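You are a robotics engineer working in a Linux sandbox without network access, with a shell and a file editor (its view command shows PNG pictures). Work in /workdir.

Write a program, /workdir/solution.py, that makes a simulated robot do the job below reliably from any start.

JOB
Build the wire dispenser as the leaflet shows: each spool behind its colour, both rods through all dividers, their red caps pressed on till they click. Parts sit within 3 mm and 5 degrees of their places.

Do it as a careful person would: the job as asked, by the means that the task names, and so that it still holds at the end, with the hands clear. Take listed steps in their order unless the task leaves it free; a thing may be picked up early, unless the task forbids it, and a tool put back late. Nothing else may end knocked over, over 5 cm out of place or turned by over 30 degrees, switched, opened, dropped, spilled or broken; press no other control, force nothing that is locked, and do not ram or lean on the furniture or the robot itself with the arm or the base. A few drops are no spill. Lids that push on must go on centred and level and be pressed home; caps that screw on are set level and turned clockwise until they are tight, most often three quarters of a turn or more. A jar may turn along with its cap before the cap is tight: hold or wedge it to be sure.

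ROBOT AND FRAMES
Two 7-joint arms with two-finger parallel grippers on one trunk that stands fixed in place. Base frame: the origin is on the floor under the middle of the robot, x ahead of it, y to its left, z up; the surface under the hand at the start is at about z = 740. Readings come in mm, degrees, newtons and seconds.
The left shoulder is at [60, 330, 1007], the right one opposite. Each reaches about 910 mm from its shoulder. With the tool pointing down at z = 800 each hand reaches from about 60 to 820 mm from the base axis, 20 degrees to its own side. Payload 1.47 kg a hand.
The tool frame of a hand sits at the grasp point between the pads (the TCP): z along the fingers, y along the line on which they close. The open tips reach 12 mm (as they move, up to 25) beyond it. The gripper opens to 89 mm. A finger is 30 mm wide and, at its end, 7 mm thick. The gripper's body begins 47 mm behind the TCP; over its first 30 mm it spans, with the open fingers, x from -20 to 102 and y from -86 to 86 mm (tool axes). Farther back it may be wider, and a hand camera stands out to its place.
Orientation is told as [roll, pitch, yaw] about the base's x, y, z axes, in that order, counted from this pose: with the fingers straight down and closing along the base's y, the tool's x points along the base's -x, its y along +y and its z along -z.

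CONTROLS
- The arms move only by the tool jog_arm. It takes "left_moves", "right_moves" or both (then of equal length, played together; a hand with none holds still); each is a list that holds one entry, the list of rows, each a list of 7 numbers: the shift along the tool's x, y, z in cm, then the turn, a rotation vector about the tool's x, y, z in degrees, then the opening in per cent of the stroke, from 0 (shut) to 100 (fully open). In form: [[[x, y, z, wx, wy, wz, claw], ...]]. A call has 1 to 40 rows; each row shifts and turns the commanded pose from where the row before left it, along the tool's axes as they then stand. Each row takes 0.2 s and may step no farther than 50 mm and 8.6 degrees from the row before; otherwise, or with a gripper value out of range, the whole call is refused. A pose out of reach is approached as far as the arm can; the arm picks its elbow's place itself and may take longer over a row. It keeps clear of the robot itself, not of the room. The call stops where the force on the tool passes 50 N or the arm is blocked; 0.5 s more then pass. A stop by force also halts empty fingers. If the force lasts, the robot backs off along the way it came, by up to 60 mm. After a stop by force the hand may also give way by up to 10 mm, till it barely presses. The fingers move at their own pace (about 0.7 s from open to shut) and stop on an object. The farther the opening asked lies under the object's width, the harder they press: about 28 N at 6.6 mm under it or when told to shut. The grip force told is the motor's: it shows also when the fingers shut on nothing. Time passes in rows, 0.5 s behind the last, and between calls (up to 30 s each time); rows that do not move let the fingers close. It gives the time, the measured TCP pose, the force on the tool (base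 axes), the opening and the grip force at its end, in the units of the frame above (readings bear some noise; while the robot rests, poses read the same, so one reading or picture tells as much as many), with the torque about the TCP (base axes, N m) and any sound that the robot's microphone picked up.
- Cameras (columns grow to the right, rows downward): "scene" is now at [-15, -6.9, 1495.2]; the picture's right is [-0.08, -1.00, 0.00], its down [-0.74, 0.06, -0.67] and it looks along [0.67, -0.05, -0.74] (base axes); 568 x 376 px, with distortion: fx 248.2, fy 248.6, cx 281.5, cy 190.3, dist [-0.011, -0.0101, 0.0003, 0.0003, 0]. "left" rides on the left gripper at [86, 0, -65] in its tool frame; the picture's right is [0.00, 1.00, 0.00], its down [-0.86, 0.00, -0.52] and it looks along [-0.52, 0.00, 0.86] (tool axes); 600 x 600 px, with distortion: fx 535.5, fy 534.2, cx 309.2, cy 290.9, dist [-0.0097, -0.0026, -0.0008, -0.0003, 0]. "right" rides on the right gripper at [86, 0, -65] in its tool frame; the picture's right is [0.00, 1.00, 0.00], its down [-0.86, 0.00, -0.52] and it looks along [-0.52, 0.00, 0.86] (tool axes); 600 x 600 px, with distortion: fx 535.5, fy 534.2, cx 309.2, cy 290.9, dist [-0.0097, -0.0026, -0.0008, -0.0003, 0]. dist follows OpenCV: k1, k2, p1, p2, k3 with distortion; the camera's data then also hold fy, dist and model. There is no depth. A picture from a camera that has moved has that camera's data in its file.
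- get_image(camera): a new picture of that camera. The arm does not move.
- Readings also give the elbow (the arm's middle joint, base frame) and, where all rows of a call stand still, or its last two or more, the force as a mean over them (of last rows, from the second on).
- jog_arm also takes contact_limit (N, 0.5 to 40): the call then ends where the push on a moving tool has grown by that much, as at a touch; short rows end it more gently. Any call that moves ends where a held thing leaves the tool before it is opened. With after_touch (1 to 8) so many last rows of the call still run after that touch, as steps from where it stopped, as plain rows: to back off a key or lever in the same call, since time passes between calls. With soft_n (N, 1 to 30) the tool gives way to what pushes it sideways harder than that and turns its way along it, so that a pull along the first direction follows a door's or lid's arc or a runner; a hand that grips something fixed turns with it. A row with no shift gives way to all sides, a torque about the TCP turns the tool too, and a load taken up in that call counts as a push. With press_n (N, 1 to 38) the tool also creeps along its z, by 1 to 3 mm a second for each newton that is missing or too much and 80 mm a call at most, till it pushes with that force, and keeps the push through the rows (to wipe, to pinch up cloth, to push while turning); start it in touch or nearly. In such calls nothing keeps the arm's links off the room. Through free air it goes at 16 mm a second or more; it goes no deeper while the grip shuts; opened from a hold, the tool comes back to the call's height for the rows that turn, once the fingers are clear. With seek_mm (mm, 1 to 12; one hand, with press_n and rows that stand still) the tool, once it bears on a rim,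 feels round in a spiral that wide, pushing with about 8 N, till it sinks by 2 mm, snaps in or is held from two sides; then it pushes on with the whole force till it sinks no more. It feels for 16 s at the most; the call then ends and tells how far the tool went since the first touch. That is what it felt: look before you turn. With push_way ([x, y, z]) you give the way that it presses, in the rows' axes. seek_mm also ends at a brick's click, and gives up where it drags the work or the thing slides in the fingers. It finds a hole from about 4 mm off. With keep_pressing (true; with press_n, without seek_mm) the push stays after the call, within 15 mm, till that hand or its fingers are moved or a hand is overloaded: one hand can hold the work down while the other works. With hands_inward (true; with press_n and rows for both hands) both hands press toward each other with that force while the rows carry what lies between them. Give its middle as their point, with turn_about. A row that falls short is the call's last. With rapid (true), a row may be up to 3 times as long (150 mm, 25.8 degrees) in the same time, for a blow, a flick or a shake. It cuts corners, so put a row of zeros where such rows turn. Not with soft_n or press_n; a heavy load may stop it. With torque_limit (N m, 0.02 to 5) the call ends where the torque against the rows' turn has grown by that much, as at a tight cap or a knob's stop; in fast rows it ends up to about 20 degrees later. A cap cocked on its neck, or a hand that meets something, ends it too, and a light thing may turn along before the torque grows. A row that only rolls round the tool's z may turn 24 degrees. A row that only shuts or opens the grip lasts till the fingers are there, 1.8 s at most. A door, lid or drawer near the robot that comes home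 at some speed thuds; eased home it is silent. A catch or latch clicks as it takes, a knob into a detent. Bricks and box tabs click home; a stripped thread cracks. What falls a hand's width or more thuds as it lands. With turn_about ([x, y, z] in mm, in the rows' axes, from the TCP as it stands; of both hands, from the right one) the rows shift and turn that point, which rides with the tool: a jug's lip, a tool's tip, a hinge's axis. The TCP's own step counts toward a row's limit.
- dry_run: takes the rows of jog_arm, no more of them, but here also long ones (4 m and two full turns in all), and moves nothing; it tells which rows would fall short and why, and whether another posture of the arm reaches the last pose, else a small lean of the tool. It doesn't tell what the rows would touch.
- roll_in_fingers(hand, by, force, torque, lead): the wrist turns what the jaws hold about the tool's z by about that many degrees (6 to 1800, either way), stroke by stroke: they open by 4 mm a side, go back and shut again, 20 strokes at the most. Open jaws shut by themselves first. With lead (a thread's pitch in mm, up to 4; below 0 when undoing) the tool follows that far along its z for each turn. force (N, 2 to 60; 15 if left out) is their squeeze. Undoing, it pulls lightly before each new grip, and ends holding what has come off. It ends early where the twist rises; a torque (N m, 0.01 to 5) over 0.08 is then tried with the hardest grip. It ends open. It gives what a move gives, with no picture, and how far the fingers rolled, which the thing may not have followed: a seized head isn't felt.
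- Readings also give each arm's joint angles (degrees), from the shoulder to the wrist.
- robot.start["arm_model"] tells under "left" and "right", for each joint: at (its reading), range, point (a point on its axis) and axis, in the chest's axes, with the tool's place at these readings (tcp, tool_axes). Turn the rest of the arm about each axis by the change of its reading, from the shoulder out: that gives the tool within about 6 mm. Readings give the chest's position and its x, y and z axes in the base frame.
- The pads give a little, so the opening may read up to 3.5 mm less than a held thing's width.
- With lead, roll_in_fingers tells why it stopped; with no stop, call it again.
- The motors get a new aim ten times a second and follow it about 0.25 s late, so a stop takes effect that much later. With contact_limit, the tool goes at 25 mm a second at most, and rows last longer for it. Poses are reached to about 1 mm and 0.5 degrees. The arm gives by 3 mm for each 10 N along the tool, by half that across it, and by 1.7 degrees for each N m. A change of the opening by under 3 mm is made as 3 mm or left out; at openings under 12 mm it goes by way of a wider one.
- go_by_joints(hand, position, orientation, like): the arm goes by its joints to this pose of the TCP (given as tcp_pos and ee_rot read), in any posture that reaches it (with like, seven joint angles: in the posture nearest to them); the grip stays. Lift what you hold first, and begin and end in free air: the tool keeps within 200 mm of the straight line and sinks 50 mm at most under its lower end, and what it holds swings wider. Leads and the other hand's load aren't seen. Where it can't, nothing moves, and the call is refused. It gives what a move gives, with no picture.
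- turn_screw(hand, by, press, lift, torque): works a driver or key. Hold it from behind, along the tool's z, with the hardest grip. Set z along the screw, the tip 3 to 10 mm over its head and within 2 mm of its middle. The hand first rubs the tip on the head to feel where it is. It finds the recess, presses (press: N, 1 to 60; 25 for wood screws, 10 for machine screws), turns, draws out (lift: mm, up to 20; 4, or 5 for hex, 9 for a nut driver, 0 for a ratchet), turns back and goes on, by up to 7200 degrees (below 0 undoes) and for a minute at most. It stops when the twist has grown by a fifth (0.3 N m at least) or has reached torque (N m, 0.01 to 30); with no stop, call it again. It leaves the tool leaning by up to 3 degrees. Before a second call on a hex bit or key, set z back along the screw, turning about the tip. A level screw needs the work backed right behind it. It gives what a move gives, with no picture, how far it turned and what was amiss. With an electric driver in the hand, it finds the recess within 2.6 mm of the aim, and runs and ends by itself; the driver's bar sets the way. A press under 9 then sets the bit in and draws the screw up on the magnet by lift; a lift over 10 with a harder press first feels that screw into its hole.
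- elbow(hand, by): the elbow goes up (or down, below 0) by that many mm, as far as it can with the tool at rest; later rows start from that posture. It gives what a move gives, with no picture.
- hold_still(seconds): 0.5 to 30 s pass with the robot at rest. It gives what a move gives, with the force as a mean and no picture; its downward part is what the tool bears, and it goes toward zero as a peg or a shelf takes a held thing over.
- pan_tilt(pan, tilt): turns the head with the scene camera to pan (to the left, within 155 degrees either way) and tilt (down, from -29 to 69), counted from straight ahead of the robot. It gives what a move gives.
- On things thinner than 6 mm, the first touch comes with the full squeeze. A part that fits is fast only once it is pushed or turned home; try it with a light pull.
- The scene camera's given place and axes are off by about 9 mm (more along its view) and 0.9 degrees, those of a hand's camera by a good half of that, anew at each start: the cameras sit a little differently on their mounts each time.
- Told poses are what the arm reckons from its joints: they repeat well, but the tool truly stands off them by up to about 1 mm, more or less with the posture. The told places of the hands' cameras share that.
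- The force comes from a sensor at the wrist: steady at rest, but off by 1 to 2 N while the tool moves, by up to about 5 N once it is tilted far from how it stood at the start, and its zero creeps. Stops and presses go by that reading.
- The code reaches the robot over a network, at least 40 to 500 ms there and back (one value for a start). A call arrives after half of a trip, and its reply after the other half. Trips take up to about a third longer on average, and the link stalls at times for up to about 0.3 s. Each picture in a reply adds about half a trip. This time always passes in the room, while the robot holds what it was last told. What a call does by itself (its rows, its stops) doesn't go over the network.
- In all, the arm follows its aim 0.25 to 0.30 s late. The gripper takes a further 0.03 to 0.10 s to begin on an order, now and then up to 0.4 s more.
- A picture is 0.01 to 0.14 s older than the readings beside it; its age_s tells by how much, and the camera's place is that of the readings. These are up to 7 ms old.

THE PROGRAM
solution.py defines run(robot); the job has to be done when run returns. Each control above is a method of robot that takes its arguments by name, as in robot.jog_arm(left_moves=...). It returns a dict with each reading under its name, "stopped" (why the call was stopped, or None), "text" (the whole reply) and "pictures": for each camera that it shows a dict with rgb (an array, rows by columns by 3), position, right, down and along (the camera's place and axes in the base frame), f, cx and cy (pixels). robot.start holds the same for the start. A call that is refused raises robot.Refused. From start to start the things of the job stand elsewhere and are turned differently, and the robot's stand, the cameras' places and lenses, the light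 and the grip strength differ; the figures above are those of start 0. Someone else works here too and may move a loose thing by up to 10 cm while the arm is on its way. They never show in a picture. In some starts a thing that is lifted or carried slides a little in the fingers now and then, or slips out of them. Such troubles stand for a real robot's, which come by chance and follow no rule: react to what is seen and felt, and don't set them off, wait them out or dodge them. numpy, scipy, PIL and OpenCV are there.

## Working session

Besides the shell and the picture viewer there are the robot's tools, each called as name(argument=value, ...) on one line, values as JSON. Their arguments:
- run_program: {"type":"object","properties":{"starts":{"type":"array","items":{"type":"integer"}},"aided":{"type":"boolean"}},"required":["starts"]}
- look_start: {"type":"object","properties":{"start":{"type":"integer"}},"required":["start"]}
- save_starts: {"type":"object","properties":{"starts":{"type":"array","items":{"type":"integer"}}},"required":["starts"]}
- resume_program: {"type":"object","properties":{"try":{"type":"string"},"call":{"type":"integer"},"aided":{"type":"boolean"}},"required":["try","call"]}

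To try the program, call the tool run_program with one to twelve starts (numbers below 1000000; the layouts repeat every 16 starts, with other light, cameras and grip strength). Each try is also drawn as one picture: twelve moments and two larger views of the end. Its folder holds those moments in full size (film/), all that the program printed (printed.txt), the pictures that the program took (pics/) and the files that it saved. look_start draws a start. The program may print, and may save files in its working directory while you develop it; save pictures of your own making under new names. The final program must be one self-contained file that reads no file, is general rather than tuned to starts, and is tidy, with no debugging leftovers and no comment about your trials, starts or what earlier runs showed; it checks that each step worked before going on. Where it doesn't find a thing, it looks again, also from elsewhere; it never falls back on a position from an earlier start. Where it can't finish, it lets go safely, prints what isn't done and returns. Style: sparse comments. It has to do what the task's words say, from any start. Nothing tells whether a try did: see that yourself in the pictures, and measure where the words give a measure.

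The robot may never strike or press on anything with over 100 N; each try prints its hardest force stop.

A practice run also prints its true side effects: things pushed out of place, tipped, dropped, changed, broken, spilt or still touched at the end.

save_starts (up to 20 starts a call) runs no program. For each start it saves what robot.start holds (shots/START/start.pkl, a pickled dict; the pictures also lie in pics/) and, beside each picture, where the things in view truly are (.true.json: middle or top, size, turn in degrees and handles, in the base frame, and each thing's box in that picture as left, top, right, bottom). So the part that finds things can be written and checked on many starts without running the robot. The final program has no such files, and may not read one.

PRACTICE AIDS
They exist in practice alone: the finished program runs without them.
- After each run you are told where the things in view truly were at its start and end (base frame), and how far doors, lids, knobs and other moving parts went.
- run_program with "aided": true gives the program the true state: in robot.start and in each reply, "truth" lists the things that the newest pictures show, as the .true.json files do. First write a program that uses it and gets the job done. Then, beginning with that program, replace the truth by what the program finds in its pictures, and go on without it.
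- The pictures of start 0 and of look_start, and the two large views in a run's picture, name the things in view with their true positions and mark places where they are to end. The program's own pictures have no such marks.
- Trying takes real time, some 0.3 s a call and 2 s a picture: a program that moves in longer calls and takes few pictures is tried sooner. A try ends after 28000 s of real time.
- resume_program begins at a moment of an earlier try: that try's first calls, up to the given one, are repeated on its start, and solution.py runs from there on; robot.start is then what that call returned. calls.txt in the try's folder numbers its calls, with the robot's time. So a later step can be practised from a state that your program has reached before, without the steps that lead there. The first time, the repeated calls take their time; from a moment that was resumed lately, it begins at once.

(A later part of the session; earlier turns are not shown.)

run_program(starts=[50,51,52,53,54,55,56,57,58,59,60,61])

```text
start 50: the program ran to its end; ended at 1214 s after 718 calls; force stops 0; side effects: none; picture: runs/030_start50/film.png
truly, at the start (base frame, mm): plywood divider middle [698.0, 323.0, 787.0], turned -90.0 degrees; plywood divider middle [698.0, 286.0, 787.0], turned -90.0 degrees; plywood divider middle [698.0, 249.0, 787.0], turned -90.0 degrees; plywood divider middle [698.0, 212.0, 787.0], turned -90.0 degrees; plywood divider middle [698.0, 175.0, 787.0], turned -90.0 degrees; plywood divider middle [698.0, 138.0, 787.0], turned -90.0 degrees; red spool middle [699.0, -410.0, 771.0], turned -180.0 degrees; yellow spool middle [699.0, -260.0, 771.0], turned -180.0 degrees; green spool middle [699.0, -460.0, 771.0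], turned -180.0 degrees; blue spool middle [699.0, -310.0, 771.0], turned -180.0 degrees; black spool middle [699.0, -360.0, 771.0], turned -180.0 degrees; locking rod middle [497.0, -355.0, 761.0], turned 0.0 degrees; locking rod middle [539.0, -355.0, 761.0], turned -180.0 degrees; rod cap middle [503.0, 200.0, 758.0], turned -173.0 degrees; rod cap middle [547.0, 200.0, 758.0], turned -173.0 degrees; dispenser base middle [588.0, -70.0, 751.0], turned -90.0 degrees
truly, at the end (base frame, mm): plywood divider middle [588.0, -157.0, 789.0], turned -90.0 degrees; plywood divider middle [588.0, -122.0, 789.0], turned -90.0 degrees; plywood divider middle [588.0, -87.0, 789.0], turned -90.0 degrees; plywood divider middle [588.0, -52.0, 789.0], turned -90.0 degrees; plywood divider middle [588.0, -17.0, 789.0], turned -90.0 degrees; plywood divider middle [588.0, 18.0, 789.0], turned -90.0 degrees; red spool middle [589.0, 0.0, 792.0], turned 180.0 degrees; yellow spool middle [589.0, -34.0, 792.0], turned 180.0 degrees; green spool middle [588.0, -70.0, 792.0], turned -179.0 degrees; blue spool middle [588.0, -105.0, 792.0], turned -179.0 degrees; black spool middle [589.0, -140.0, 792.0], turned 180.0 degrees; locking rod middle [565.0, -71.0, 818.0], turned 0.0 degrees; locking rod middle [610.0, -72.0, 818.0], turned 180.0 degrees; rod cap middle [565.0, 32.0, 818.0], turned 180.0 degrees; rod cap middle [611.0, 31.0, 818.0], turned 180.0 degrees; dispenser base middle [588.0, -70.0, 751.0], turned -90.0 degrees
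Trouble with divider 6: a part slipped out of the left hand.

start 51: the program ran to its end; ended at 963 s after 611 calls; force stops 0; side effects: none; picture: runs/030_start51/film.png
truly, at the start (base frame, mm): plywood divider middle [748.0, 373.0, 787.0], turned -90.0 degrees; plywood divider middle [748.0, 336.0, 787.0], turned -90.0 degrees; plywood divider middle [748.0, 299.0, 787.0], turned -90.0 degrees; plywood divider middle [748.0, 262.0, 787.0], turned -90.0 degrees; plywood divider middle [748.0, 225.0, 787.0], turned -90.0 degrees; plywood divider middle [748.0, 188.0, 787.0], turned -90.0 degrees; red spool middle [749.0, -360.0, 771.0], turned -180.0 degrees; yellow spool middle [749.0, -210.0, 771.0], turned -180.0 degrees; green spool middle [749.0, -410.0, 771.0], turned -180.0 degrees; blue spool middle [749.0, -260.0, 771.0], turned -180.0 degrees; black spool middle [749.0, -310.0, 771.0], turned -180.0 degrees; locking rod middle [547.0, -305.0, 761.0], turned 0.0 degrees; locking rod middle [589.0, -305.0, 761.0], turned -180.0 degrees; rod cap middle [553.0, 250.0, 758.0], turned -173.0 degrees; rod cap middle [597.0, 250.0, 758.0], turned -173.0 degrees
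truly, at the end (base frame, mm): plywood divider middle [639.0, -107.0, 789.0], turned -90.0 degrees; plywood divider middle [639.0, -72.0, 789.0], turned -90.0 degrees; plywood divider middle [639.0, -37.0, 789.0], turned -90.0 degrees; plywood divider middle [639.0, -2.0, 789.0], turned -90.0 degrees; plywood divider middle [639.0, 33.0, 789.0], turned -90.0 degrees; plywood divider middle [639.0, 68.0, 789.0], turned -90.0 degrees; red spool middle [639.0, 50.0, 792.0], turned -180.0 degrees; yellow spool middle [639.0, 16.0, 792.0], turned -180.0 degrees; green spool middle [639.0, -20.0, 792.0], turned -179.0 degrees; blue spool middle [639.0, -55.0, 792.0], turned -179.0 degrees; black spool middle [639.0, -89.0, 792.0], turned 180.0 degrees; locking rod middle [615.0, -21.0, 818.0], turned 0.0 degrees; locking rod middle [662.0, -21.0, 818.0], turned -180.0 degrees; rod cap middle [615.0, 82.0, 818.0], turned 180.0 degrees; rod cap middle [661.0, 82.0, 818.0], turned -180.0 degrees

start 52: the program ran to its end; ended at 1084 s after 609 calls; force stops 0; side effects: none; picture: runs/030_start52/film.png
truly, at the start (base frame, mm): plywood divider middle [698.0, 423.0, 787.0], turned -90.0 degrees; plywood divider middle [698.0, 386.0, 787.0], turned -90.0 degrees; plywood divider middle [698.0, 349.0, 787.0], turned -90.0 degrees; plywood divider middle [698.0, 312.0, 787.0], turned -90.0 degrees; plywood divider middle [698.0, 275.0, 787.0], turned -90.0 degrees; plywood divider middle [698.0, 238.0, 787.0], turned -90.0 degrees; red spool middle [699.0, -310.0, 771.0], turned -180.0 degrees; yellow spool middle [699.0, -160.0, 771.0], turned -180.0 degrees; green spool middle [699.0, -360.0, 771.0], turned -180.0 degrees; blue spool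 middle [699.0, -210.0, 771.0], turned -180.0 degrees; black spool middle [699.0, -260.0, 771.0], turned -180.0 degrees; locking rod middle [497.0, -255.0, 761.0], turned 0.0 degrees; locking rod middle [539.0, -255.0, 761.0], turned -180.0 degrees; rod cap middle [503.0, 300.0, 758.0], turned -173.0 degrees; rod cap middle [547.0, 300.0, 758.0], turned -173.0 degrees
truly, at the end (base frame, mm): plywood divider middle [589.0, -57.0, 789.0], turned -90.0 degrees; plywood divider middle [589.0, -22.0, 789.0], turned -90.0 degrees; plywood divider middle [589.0, 13.0, 789.0], turned -90.0 degrees; plywood divider middle [589.0, 48.0, 789.0], turned -90.0 degrees; plywood divider middle [589.0, 83.0, 789.0], turned -90.0 degrees; plywood divider middle [588.0, 118.0, 789.0], turned -90.0 degrees; red spool middle [589.0, 100.0, 792.0], turned -180.0 degrees; yellow spool middle [589.0, 66.0, 792.0], turned -180.0 degrees; green spool middle [589.0, 30.0, 792.0], turned -180.0 degrees; blue spool middle [589.0, -5.0, 792.0], turned 180.0 degrees; black spool middle [589.0, -39.0, 792.0], turned -180.0 degrees; locking rod middle [565.0, 29.0, 818.0], turned 0.0 degrees; locking rod middle [611.0, 29.0, 818.0], turned -180.0 degrees; rod cap middle [565.0, 132.0, 818.0], turned 180.0 degrees; rod cap middle [611.0, 132.0, 818.0], turned -180.0 degrees; dispenser base middle [588.0, 30.0, 751.0], turned -90.0 degrees

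start 53: the program ran to its end; ended at 970 s after 613 calls; force stops 0; side effects: none; picture: runs/030_start53/film.png
truly, at the start (base frame, mm): plywood divider middle [698.0, 423.0, 787.0], turned -90.0 degrees; plywood divider middle [698.0, 386.0, 787.0], turned -90.0 degrees; plywood divider middle [698.0, 349.0, 787.0], turned -90.0 degrees; plywood divider middle [698.0, 312.0, 787.0], turned -90.0 degrees; plywood divider middle [698.0, 275.0, 787.0], turned -90.0 degrees; plywood divider middle [698.0, 238.0, 787.0], turned -90.0 degrees; red spool middle [699.0, -310.0, 771.0], turned -180.0 degrees; yellow spool middle [699.0, -160.0, 771.0], turned -180.0 degrees; green spool middle [699.0, -360.0, 771.0], turned -180.0 degrees; blue spool middle [699.0, -210.0, 771.0], turned -180.0 degrees; black spool middle [699.0, -260.0, 771.0], turned -180.0 degrees; locking rod middle [497.0, -255.0, 761.0], turned 0.0 degrees; locking rod middle [539.0, -255.0, 761.0], turned -180.0 degrees; rod cap middle [503.0, 300.0, 758.0], turned -173.0 degrees; rod cap middle [547.0, 300.0, 758.0], turned -173.0 degrees
truly, at the end (base frame, mm): plywood divider middle [589.0, -57.0, 789.0], turned -90.0 degrees; plywood divider middle [589.0, -22.0, 789.0], turned -90.0 degrees; plywood divider middle [589.0, 13.0, 789.0], turned -90.0 degrees; plywood divider middle [589.0, 48.0, 789.0], turned -90.0 degrees; plywood divider middle [588.0, 83.0, 789.0], turned -90.0 degrees; plywood divider middle [588.0, 118.0, 789.0], turned -90.0 degrees; red spool middle [589.0, 100.0, 792.0], turned -180.0 degrees; yellow spool middle [589.0, 65.0, 792.0], turned -180.0 degrees; green spool middle [589.0, 30.0, 792.0], turned -180.0 degrees; blue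 spool middle [589.0, -5.0, 792.0], turned -180.0 degrees; black spool middle [589.0, -39.0, 792.0], turned 180.0 degrees; locking rod middle [566.0, 29.0, 818.0], turned 0.0 degrees; locking rod middle [611.0, 29.0, 818.0], turned -180.0 degrees; rod cap middle [565.0, 132.0, 818.0], turned -180.0 degrees; rod cap middle [611.0, 132.0, 818.0], turned -180.0 degrees; dispenser base middle [588.0, 30.0, 751.0], turned -90.0 degrees

start 54: the program ran to its end; ended at 1107 s after 615 calls; force stops 0; side effects: none; picture: runs/030_start54/film.png
truly, at the start (base frame, mm): plywood divider middle [698.0, 423.0, 787.0], turned -90.0 degrees; plywood divider middle [698.0, 386.0, 787.0], turned -90.0 degrees; plywood divider middle [698.0, 349.0, 787.0], turned -90.0 degrees; plywood divider middle [698.0, 312.0, 787.0], turned -90.0 degrees; plywood divider middle [698.0, 275.0, 787.0], turned -90.0 degrees; plywood divider middle [698.0, 238.0, 787.0], turned -90.0 degrees; red spool middle [699.0, -310.0, 771.0], turned -180.0 degrees; yellow spool middle [699.0, -160.0, 771.0], turned -180.0 degrees; green spool middle [699.0, -360.0, 771.0], turned -180.0 degrees; blue spool middle [699.0, -210.0, 771.0], turned -180.0 degrees; black spool middle [699.0, -260.0, 771.0], turned -180.0 degrees; locking rod middle [497.0, -255.0, 761.0], turned 0.0 degrees; locking rod middle [539.0, -255.0, 761.0], turned -180.0 degrees; rod cap middle [503.0, 300.0, 758.0], turned -173.0 degrees; rod cap middle [547.0, 300.0, 758.0], turned -173.0 degrees; dispenser base middle [588.0, 30.0, 751.0], turned -90.0 degrees
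truly, at the end (base frame, mm): plywood divider middle [588.0, -57.0, 789.0], turned -90.0 degrees; plywood divider middle [588.0, -22.0, 789.0], turned -90.0 degrees; plywood divider middle [588.0, 13.0, 789.0], turned -90.0 degrees; plywood divider middle [588.0, 48.0, 789.0], turned -90.0 degrees; plywood divider middle [588.0, 83.0, 789.0], turned -90.0 degrees; plywood divider middle [588.0, 118.0, 789.0], turned -90.0 degrees; red spool middle [589.0, 101.0, 792.0], turned 180.0 degrees; yellow spool middle [589.0, 66.0, 792.0], turned 180.0 degrees; green spool middle [589.0, 30.0, 792.0], turned -180.0 degrees; blue spool middle [589.0, -5.0, 792.0], turned 180.0 degrees; black spool middle [588.0, -39.0, 792.0], turned 180.0 degrees; locking rod middle [564.0, 28.0, 818.0], turned 0.0 degrees; locking rod middle [611.0, 28.0, 818.0], turned -180.0 degrees; rod cap middle [564.0, 131.0, 818.0], turned 180.0 degrees; rod cap middle [610.0, 131.0, 818.0], turned -180.0 degrees; dispenser base middle [588.0, 30.0, 751.0], turned -90.0 degrees

start 55: the program ran to its end; ended at 42 s after 28 calls; force stops 0; side effects: none; picture: runs/030_start55/film.png
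truly, at the start (base frame, mm): plywood divider middle [698.0, 373.0, 787.0], turned -90.0 degrees; plywood divider middle [698.0, 336.0, 787.0], turned -90.0 degrees; plywood divider middle [698.0, 299.0, 787.0], turned -90.0 degrees; plywood divider middle [698.0, 262.0, 787.0], turned -90.0 degrees; plywood divider middle [698.0, 225.0, 787.0], turned -90.0 degrees; plywood divider middle [698.0, 188.0, 787.0], turned -90.0 degrees; red spool middle [699.0, -360.0, 771.0], turned -180.0 degrees; yellow spool middle [699.0, -210.0, 771.0], turned -180.0 degrees; green spool middle [699.0, -410.0, 771.0], turned -180.0 degrees; blue spool middle [699.0, -260.0, 771.0], turned -180.0 degrees; black spool middle [699.0, -310.0, 771.0], turned -180.0 degrees; locking rod middle [497.0, -305.0, 761.0], turned 0.0 degrees; locking rod middle [539.0, -305.0, 761.0], turned -180.0 degrees; rod cap middle [503.0, 250.0, 758.0], turned -173.0 degrees; rod cap middle [547.0, 250.0, 758.0], turned -173.0 degrees; dispenser base middle [588.0, -20.0, 751.0], turned -90.0 degrees
truly, at the end (base frame, mm): plywood divider middle [698.0, 373.0, 787.0], turned -90.0 degrees; plywood divider middle [698.0, 336.0, 787.0], turned -90.0 degrees; plywood divider middle [698.0, 299.0, 787.0], turned -90.0 degrees; plywood divider middle [698.0, 262.0, 787.0], turned -90.0 degrees; plywood divider middle [698.0, 225.0, 787.0], turned -90.0 degrees; plywood divider middle [698.0, 188.0, 787.0], turned -90.0 degrees; red spool middle [699.0, -360.0, 771.0], turned -180.0 degrees; yellow spool middle [699.0, -210.0, 771.0], turned -180.0 degrees; green spool middle [699.0, -410.0, 771.0], turned -180.0 degrees; blue spool middle [699.0, -260.0, 771.0], turned -180.0 degrees; black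 spool middle [699.0, -310.0, 771.0], turned -180.0 degrees; locking rod middle [497.0, -305.0, 761.0], turned 0.0 degrees; locking rod middle [539.0, -305.0, 761.0], turned -180.0 degrees; rod cap middle [503.0, 250.0, 758.0], turned -173.0 degrees; rod cap middle [547.0, 250.0, 758.0], turned -173.0 degrees; dispenser base middle [588.0, -20.0, 751.0], turned -90.0 degrees
Not done: the whole dispenser (the left hand met something).

start 56: the program ran to its end; ended at 1001 s after 609 calls; force stops 0; side effects: none; picture: runs/030_start56/film.png
truly, at the start (base frame, mm): plywood divider middle [698.0, 323.0, 787.0], turned -90.0 degrees; plywood divider middle [698.0, 286.0, 787.0], turned -90.0 degrees; plywood divider middle [698.0, 249.0, 787.0], turned -90.0 degrees; plywood divider middle [698.0, 212.0, 787.0], turned -90.0 degrees; plywood divider middle [698.0, 175.0, 787.0], turned -90.0 degrees; plywood divider middle [698.0, 138.0, 787.0], turned -90.0 degrees; red spool middle [699.0, -410.0, 771.0], turned -180.0 degrees; yellow spool middle [699.0, -260.0, 771.0], turned -180.0 degrees; green spool middle [699.0, -460.0, 771.0], turned -180.0 degrees; blue spool middle [699.0, -310.0, 771.0], turned -180.0 degrees; black spool middle [699.0, -360.0, 771.0], turned -180.0 degrees; locking rod middle [497.0, -355.0, 761.0], turned 0.0 degrees; locking rod middle [539.0, -355.0, 761.0], turned -180.0 degrees; rod cap middle [503.0, 200.0, 758.0], turned -173.0 degrees; rod cap middle [547.0, 200.0, 758.0], turned -173.0 degrees; dispenser base middle [588.0, -70.0, 751.0], turned -90.0 degrees
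truly, at the end (base frame, mm): plywood divider middle [588.0, -157.0, 789.0], turned -90.0 degrees; plywood divider middle [588.0, -122.0, 789.0], turned -90.0 degrees; plywood divider middle [588.0, -87.0, 789.0], turned -90.0 degrees; plywood divider middle [588.0, -52.0, 789.0], turned -90.0 degrees; plywood divider middle [588.0, -17.0, 789.0], turned -90.0 degrees; plywood divider middle [588.0, 18.0, 789.0], turned -90.0 degrees; red spool middle [589.0, 0.0, 792.0], turned 180.0 degrees; yellow spool middle [589.0, -35.0, 792.0], turned -180.0 degrees; green spool middle [589.0, -70.0, 792.0], turned -180.0 degrees; blue spool middle [589.0, -105.0, 792.0], turned -180.0 degrees; black spool middle [589.0, -139.0, 792.0], turned 180.0 degrees; locking rod middle [565.0, -71.0, 818.0], turned 0.0 degrees; locking rod middle [611.0, -71.0, 818.0], turned -180.0 degrees; rod cap middle [565.0, 32.0, 818.0], turned 180.0 degrees; rod cap middle [611.0, 32.0, 818.0], turned -180.0 degrees; dispenser base middle [588.0, -70.0, 751.0], turned -90.0 degrees

start 57: the program ran to its end; ended at 1144 s after 620 calls; force stops 0; side effects: none; picture: runs/030_start57/film.png
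truly, at the start (base frame, mm): plywood divider middle [698.0, 323.0, 787.0], turned -90.0 degrees; plywood divider middle [698.0, 286.0, 787.0], turned -90.0 degrees; plywood divider middle [698.0, 249.0, 787.0], turned -90.0 degrees; plywood divider middle [698.0, 212.0, 787.0], turned -90.0 degrees; plywood divider middle [698.0, 175.0, 787.0], turned -90.0 degrees; plywood divider middle [698.0, 138.0, 787.0], turned -90.0 degrees; red spool middle [699.0, -410.0, 771.0], turned -180.0 degrees; yellow spool middle [699.0, -260.0, 771.0], turned -180.0 degrees; green spool middle [699.0, -460.0, 771.0], turned -180.0 degrees; blue spool middle [699.0, -310.0, 771.0], turned -180.0 degrees; black spool middle [699.0, -360.0, 771.0], turned -180.0 degrees; locking rod middle [497.0, -355.0, 761.0], turned 0.0 degrees; locking rod middle [539.0, -355.0, 761.0], turned -180.0 degrees; rod cap middle [503.0, 200.0, 758.0], turned -173.0 degrees; rod cap middle [547.0, 200.0, 758.0], turned -173.0 degrees; dispenser base middle [588.0, -70.0, 751.0], turned -90.0 degrees
truly, at the end (base frame, mm): plywood divider middle [588.0, -157.0, 789.0], turned -90.0 degrees; plywood divider middle [588.0, -122.0, 789.0], turned -90.0 degrees; plywood divider middle [588.0, -87.0, 789.0], turned -90.0 degrees; plywood divider middle [588.0, -52.0, 789.0], turned -90.0 degrees; plywood divider middle [588.0, -17.0, 789.0], turned -90.0 degrees; plywood divider middle [588.0, 18.0, 789.0], turned -90.0 degrees; red spool middle [589.0, 0.0, 792.0], turned 180.0 degrees; yellow spool middle [589.0, -35.0, 792.0], turned 180.0 degrees; green spool middle [588.0, -70.0, 792.0], turned -179.0 degrees; blue spool middle [589.0, -105.0, 792.0], turned 180.0 degrees; black spool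 middle [588.0, -139.0, 792.0], turned 180.0 degrees; locking rod middle [565.0, -71.0, 818.0], turned 0.0 degrees; locking rod middle [611.0, -72.0, 818.0], turned 180.0 degrees; rod cap middle [565.0, 32.0, 818.0], turned 180.0 degrees; rod cap middle [611.0, 31.0, 818.0], turned 180.0 degrees; dispenser base middle [588.0, -70.0, 751.0], turned -90.0 degrees

start 58: the program ran to its end; ended at 1088 s after 631 calls; force stops 0; side effects: none; picture: runs/030_start58/film.png
truly, at the start (base frame, mm): plywood divider middle [698.0, 323.0, 787.0], turned -90.0 degrees; plywood divider middle [698.0, 286.0, 787.0], turned -90.0 degrees; plywood divider middle [698.0, 249.0, 787.0], turned -90.0 degrees; plywood divider middle [698.0, 212.0, 787.0], turned -90.0 degrees; plywood divider middle [698.0, 175.0, 787.0], turned -90.0 degrees; plywood divider middle [698.0, 138.0, 787.0], turned -90.0 degrees; red spool middle [699.0, -410.0, 771.0], turned -180.0 degrees; yellow spool middle [699.0, -260.0, 771.0], turned -180.0 degrees; green spool middle [699.0, -460.0, 771.0], turned -180.0 degrees; blue spool middle [699.0, -310.0, 771.0], turned -180.0 degrees; black spool middle [699.0, -360.0, 771.0], turned -180.0 degrees; locking rod middle [497.0, -355.0, 761.0], turned 0.0 degrees; locking rod middle [539.0, -355.0, 761.0], turned -180.0 degrees; rod cap middle [503.0, 200.0, 758.0], turned -173.0 degrees; rod cap middle [547.0, 200.0, 758.0], turned -173.0 degrees; dispenser base middle [588.0, -70.0, 751.0], turned -90.0 degrees
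truly, at the end (base frame, mm): plywood divider middle [588.0, -156.0, 789.0], turned -90.0 degrees; plywood divider middle [588.0, -122.0, 789.0], turned -90.0 degrees; plywood divider middle [588.0, -87.0, 789.0], turned -90.0 degrees; plywood divider middle [588.0, -52.0, 789.0], turned -90.0 degrees; plywood divider middle [588.0, -17.0, 789.0], turned -90.0 degrees; plywood divider middle [588.0, 18.0, 789.0], turned -90.0 degrees; red spool middle [588.0, 1.0, 792.0], turned 180.0 degrees; yellow spool middle [588.0, -34.0, 792.0], turned 180.0 degrees; green spool middle [588.0, -70.0, 792.0], turned -179.0 degrees; blue spool middle [588.0, -105.0, 792.0], turned -180.0 degrees; black spool middle [588.0, -139.0, 792.0], turned -180.0 degrees; locking rod middle [564.0, -70.0, 818.0], turned 0.0 degrees; locking rod middle [610.0, -71.0, 818.0], turned 180.0 degrees; rod cap middle [564.0, 33.0, 818.0], turned 180.0 degrees; rod cap middle [610.0, 32.0, 818.0], turned 180.0 degrees; dispenser base middle [588.0, -70.0, 751.0], turned -90.0 degrees

start 59: the program ran to its end; ended at 1044 s after 627 calls; force stops 0; side effects: none; picture: runs/030_start59/film.png
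truly, at the start (base frame, mm): plywood divider middle [698.0, 273.0, 787.0], turned -90.0 degrees; plywood divider middle [698.0, 236.0, 787.0], turned -90.0 degrees; plywood divider middle [698.0, 199.0, 787.0], turned -90.0 degrees; plywood divider middle [698.0, 162.0, 787.0], turned -90.0 degrees; plywood divider middle [698.0, 125.0, 787.0], turned -90.0 degrees; plywood divider middle [698.0, 88.0, 787.0], turned -90.0 degrees; red spool middle [699.0, -460.0, 771.0], turned -180.0 degrees; yellow spool middle [699.0, -310.0, 771.0], turned -180.0 degrees; green spool middle [699.0, -510.0, 771.0], turned -180.0 degrees; blue spool middle [699.0, -360.0, 771.0], turned -180.0 degrees; black spool middle [699.0, -410.0, 771.0], turned -180.0 degrees; locking rod middle [497.0, -405.0, 761.0], turned 0.0 degrees; locking rod middle [539.0, -405.0, 761.0], turned -180.0 degrees; rod cap middle [503.0, 150.0, 758.0], turned -173.0 degrees; rod cap middle [547.0, 150.0, 758.0], turned -173.0 degrees; dispenser base middle [588.0, -120.0, 751.0], turned -90.0 degrees
truly, at the end (base frame, mm): plywood divider middle [588.0, -207.0, 789.0], turned -90.0 degrees; plywood divider middle [588.0, -172.0, 789.0], turned -90.0 degrees; plywood divider middle [588.0, -137.0, 789.0], turned -90.0 degrees; plywood divider middle [588.0, -102.0, 789.0], turned -90.0 degrees; plywood divider middle [588.0, -67.0, 789.0], turned -90.0 degrees; plywood divider middle [588.0, -32.0, 789.0], turned -90.0 degrees; red spool middle [588.0, -49.0, 792.0], turned -180.0 degrees; yellow spool middle [588.0, -85.0, 792.0], turned -180.0 degrees; green spool middle [588.0, -120.0, 792.0], turned -179.0 degrees; blue spool middle [587.0, -154.0, 792.0], turned 179.0 degrees; black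 spool middle [587.0, -189.0, 792.0], turned 180.0 degrees; locking rod middle [564.0, -121.0, 818.0], turned 0.0 degrees; locking rod middle [610.0, -121.0, 818.0], turned 180.0 degrees; rod cap middle [564.0, -18.0, 818.0], turned -180.0 degrees; rod cap middle [610.0, -18.0, 818.0], turned 180.0 degrees; dispenser base middle [588.0, -120.0, 751.0], turned -90.0 degrees

start 60: the program ran to its end; ended at 2007 s after 1367 calls; force stops 0; side effects: none; picture: runs/030_start60/film.png
truly, at the start (base frame, mm): plywood divider middle [698.0, 273.0, 787.0], turned -90.0 degrees; plywood divider middle [698.0, 236.0, 787.0], turned -90.0 degrees; plywood divider middle [698.0, 199.0, 787.0], turned -90.0 degrees; plywood divider middle [698.0, 161.0, 787.0], turned -90.0 degrees; plywood divider middle [698.0, 124.0, 787.0], turned -90.0 degrees; plywood divider middle [698.0, 87.0, 787.0], turned -90.0 degrees; red spool middle [699.0, -460.0, 771.0], turned 180.0 degrees; yellow spool middle [699.0, -310.0, 771.0], turned -180.0 degrees; green spool middle [699.0, -510.0, 771.0], turned -180.0 degrees; blue spool middle [699.0, -360.0, 771.0], turned -180.0 degrees; black spool middle [699.0, -410.0, 771.0], turned 180.0 degrees; locking rod middle [497.0, -405.0, 761.0], turned 0.0 degrees; locking rod middle [539.0, -405.0, 761.0], turned -180.0 degrees; rod cap middle [503.0, 150.0, 758.0], turned -173.0 degrees; rod cap middle [547.0, 150.0, 758.0], turned -173.0 degrees; dispenser base middle [588.0, -120.0, 751.0], turned -90.0 degrees
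truly, at the end (base frame, mm): plywood divider middle [592.0, -193.0, 789.0], turned -88.0 degrees; plywood divider middle [591.0, -159.0, 789.0], turned -88.0 degrees; plywood divider middle [590.0, -124.0, 789.0], turned -88.0 degrees; plywood divider middle [588.0, -89.0, 789.0], turned -88.0 degrees; plywood divider middle [587.0, -55.0, 789.0], turned -88.0 degrees; plywood divider middle [586.0, -19.0, 789.0], turned -88.0 degrees; red spool middle [587.0, -36.0, 792.0], turned -178.0 degrees; yellow spool middle [588.0, -72.0, 792.0], turned -178.0 degrees; green spool middle [588.0, -107.0, 792.0], turned -178.0 degrees; blue spool middle [591.0, -141.0, 792.0], turned -178.0 degrees; black spool middle [592.0, -176.0, 792.0], turned -178.0 degrees; locking rod middle [433.0, -127.0, 746.0], turned -171.0 degrees; locking rod middle [612.0, -107.0, 818.0], turned -177.0 degrees; rod cap middle [503.0, 150.0, 758.0], turned -173.0 degrees; rod cap middle [547.0, 150.0, 758.0], turned -173.0 degrees; dispenser base middle [589.0, -107.0, 751.0], turned -88.0 degrees
Trouble with the rear rod: the rod does not go into its holes.
Trouble with the rear rod: the base is not where it was.
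Trouble with the rear rod: the rod does not go into its holes.
Trouble with the rear rod: the left hand met something.
Trouble with the rear rod: the rod does not go into its holes.
Not done: the rear rod, the front rod, the cap of the rear rod, the cap of the front rod (the rod does not go into its holes).

start 61: the program ran to its end; ended at 1450 s after 779 calls; force stops 0; side effects: none; picture: runs/030_start61/film.png
truly, at the start (base frame, mm): plywood divider middle [698.0, 423.0, 787.0], turned -90.0 degrees; plywood divider middle [698.0, 386.0, 787.0], turned -90.0 degrees; plywood divider middle [698.0, 349.0, 787.0], turned -90.0 degrees; plywood divider middle [698.0, 312.0, 787.0], turned -90.0 degrees; plywood divider middle [698.0, 275.0, 787.0], turned -90.0 degrees; plywood divider middle [698.0, 238.0, 787.0], turned -90.0 degrees; red spool middle [699.0, -310.0, 771.0], turned -180.0 degrees; yellow spool middle [699.0, -160.0, 771.0], turned -180.0 degrees; green spool middle [699.0, -360.0, 771.0], turned -180.0 degrees; blue spool middle [699.0, -210.0, 771.0], turned -180.0 degrees; black spool middle [699.0, -260.0, 771.0], turned -180.0 degrees; locking rod middle [497.0, -255.0, 761.0], turned 0.0 degrees; locking rod middle [539.0, -255.0, 761.0], turned -180.0 degrees; rod cap middle [503.0, 300.0, 758.0], turned -173.0 degrees; rod cap middle [547.0, 300.0, 758.0], turned -173.0 degrees
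truly, at the end (base frame, mm): plywood divider middle [588.0, -57.0, 789.0], turned -90.0 degrees; plywood divider middle [588.0, -22.0, 789.0], turned -90.0 degrees; plywood divider middle [588.0, 13.0, 789.0], turned -90.0 degrees; plywood divider middle [588.0, 48.0, 789.0], turned -90.0 degrees; plywood divider middle [588.0, 83.0, 789.0], turned -90.0 degrees; plywood divider middle [588.0, 118.0, 789.0], turned -90.0 degrees; red spool middle [589.0, 100.0, 792.0], turned 180.0 degrees; yellow spool middle [589.0, 66.0, 792.0], turned 180.0 degrees; green spool middle [589.0, 30.0, 792.0], turned 180.0 degrees; blue spool middle [589.0, -5.0, 792.0], turned -180.0 degrees; black spool middle [589.0, -39.0, 792.0], turned -180.0 degrees; locking rod middle [565.0, 29.0, 818.0], turned 0.0 degrees; locking rod middle [611.0, 28.0, 818.0], turned -180.0 degrees; rod cap middle [565.0, 132.0, 818.0], turned 180.0 degrees; rod cap middle [611.0, 131.0, 818.0], turned 180.0 degrees; dispenser base middle [588.0, 30.0, 751.0], turned -90.0 degrees
Trouble with divider 2: a part slipped out of the left hand.
Trouble with divider 3: a part slipped out of the left hand.
```

```bash
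cd /workdir && ls runs/030_start55 runs/030_start55/pics && cat runs/030_start55/printed.txt && cut -c1-260 runs/030_start55/calls.txt; wc -l src/*.py
```

```text
runs/030_start55:
calls.txt
film
film.png
pics
printed.txt
solution.py

runs/030_start55/pics:
000_left.json
000_left.png
000_right.json
000_right.png
000_scene.json
000_scene.png
Not done: the whole dispenser (the left hand met something).
1 1.4 s go_by_joints
2 2.6 s go_by_joints
3 3.7 s go_by_joints
4 4.7 s go_by_joints
5 6.3 s jog_arm
6 8.1 s jog_arm
7 9.6 s go_by_joints
8 10.6 s go_by_joints
9 11.6 s go_by_joints
10 12.6 s go_by_joints
11 14.7 s jog_arm
12 16.2 s go_by_joints
13 17.4 s go_by_joints
14 18.7 s go_by_joints
15 20.0 s go_by_joints
16 22.0 s jog_arm
17 23.5 s go_by_joints
18 24.9 s go_by_joints
19 26.9 s jog_arm
20 29.0 s jog_arm
21 30.4 s jog_arm
22 31.8 s go_by_joints
23 33.1 s go_by_joints
24 34.5 s go_by_joints
25 36.6 s jog_arm
26 38.6 s jog_arm
27 40.8 s jog_arm
28 42.4 s jog_arm
  142 src/10_geom.py
  199 src/20_shapes.py
  188 src/30_view.py
  288 src/40_find.py
   70 src/45_stray.py
  281 src/50_arm.py
  188 src/60_bench.py
  212 src/65_rescue.py
  557 src/70_job.py
 2125 total
```

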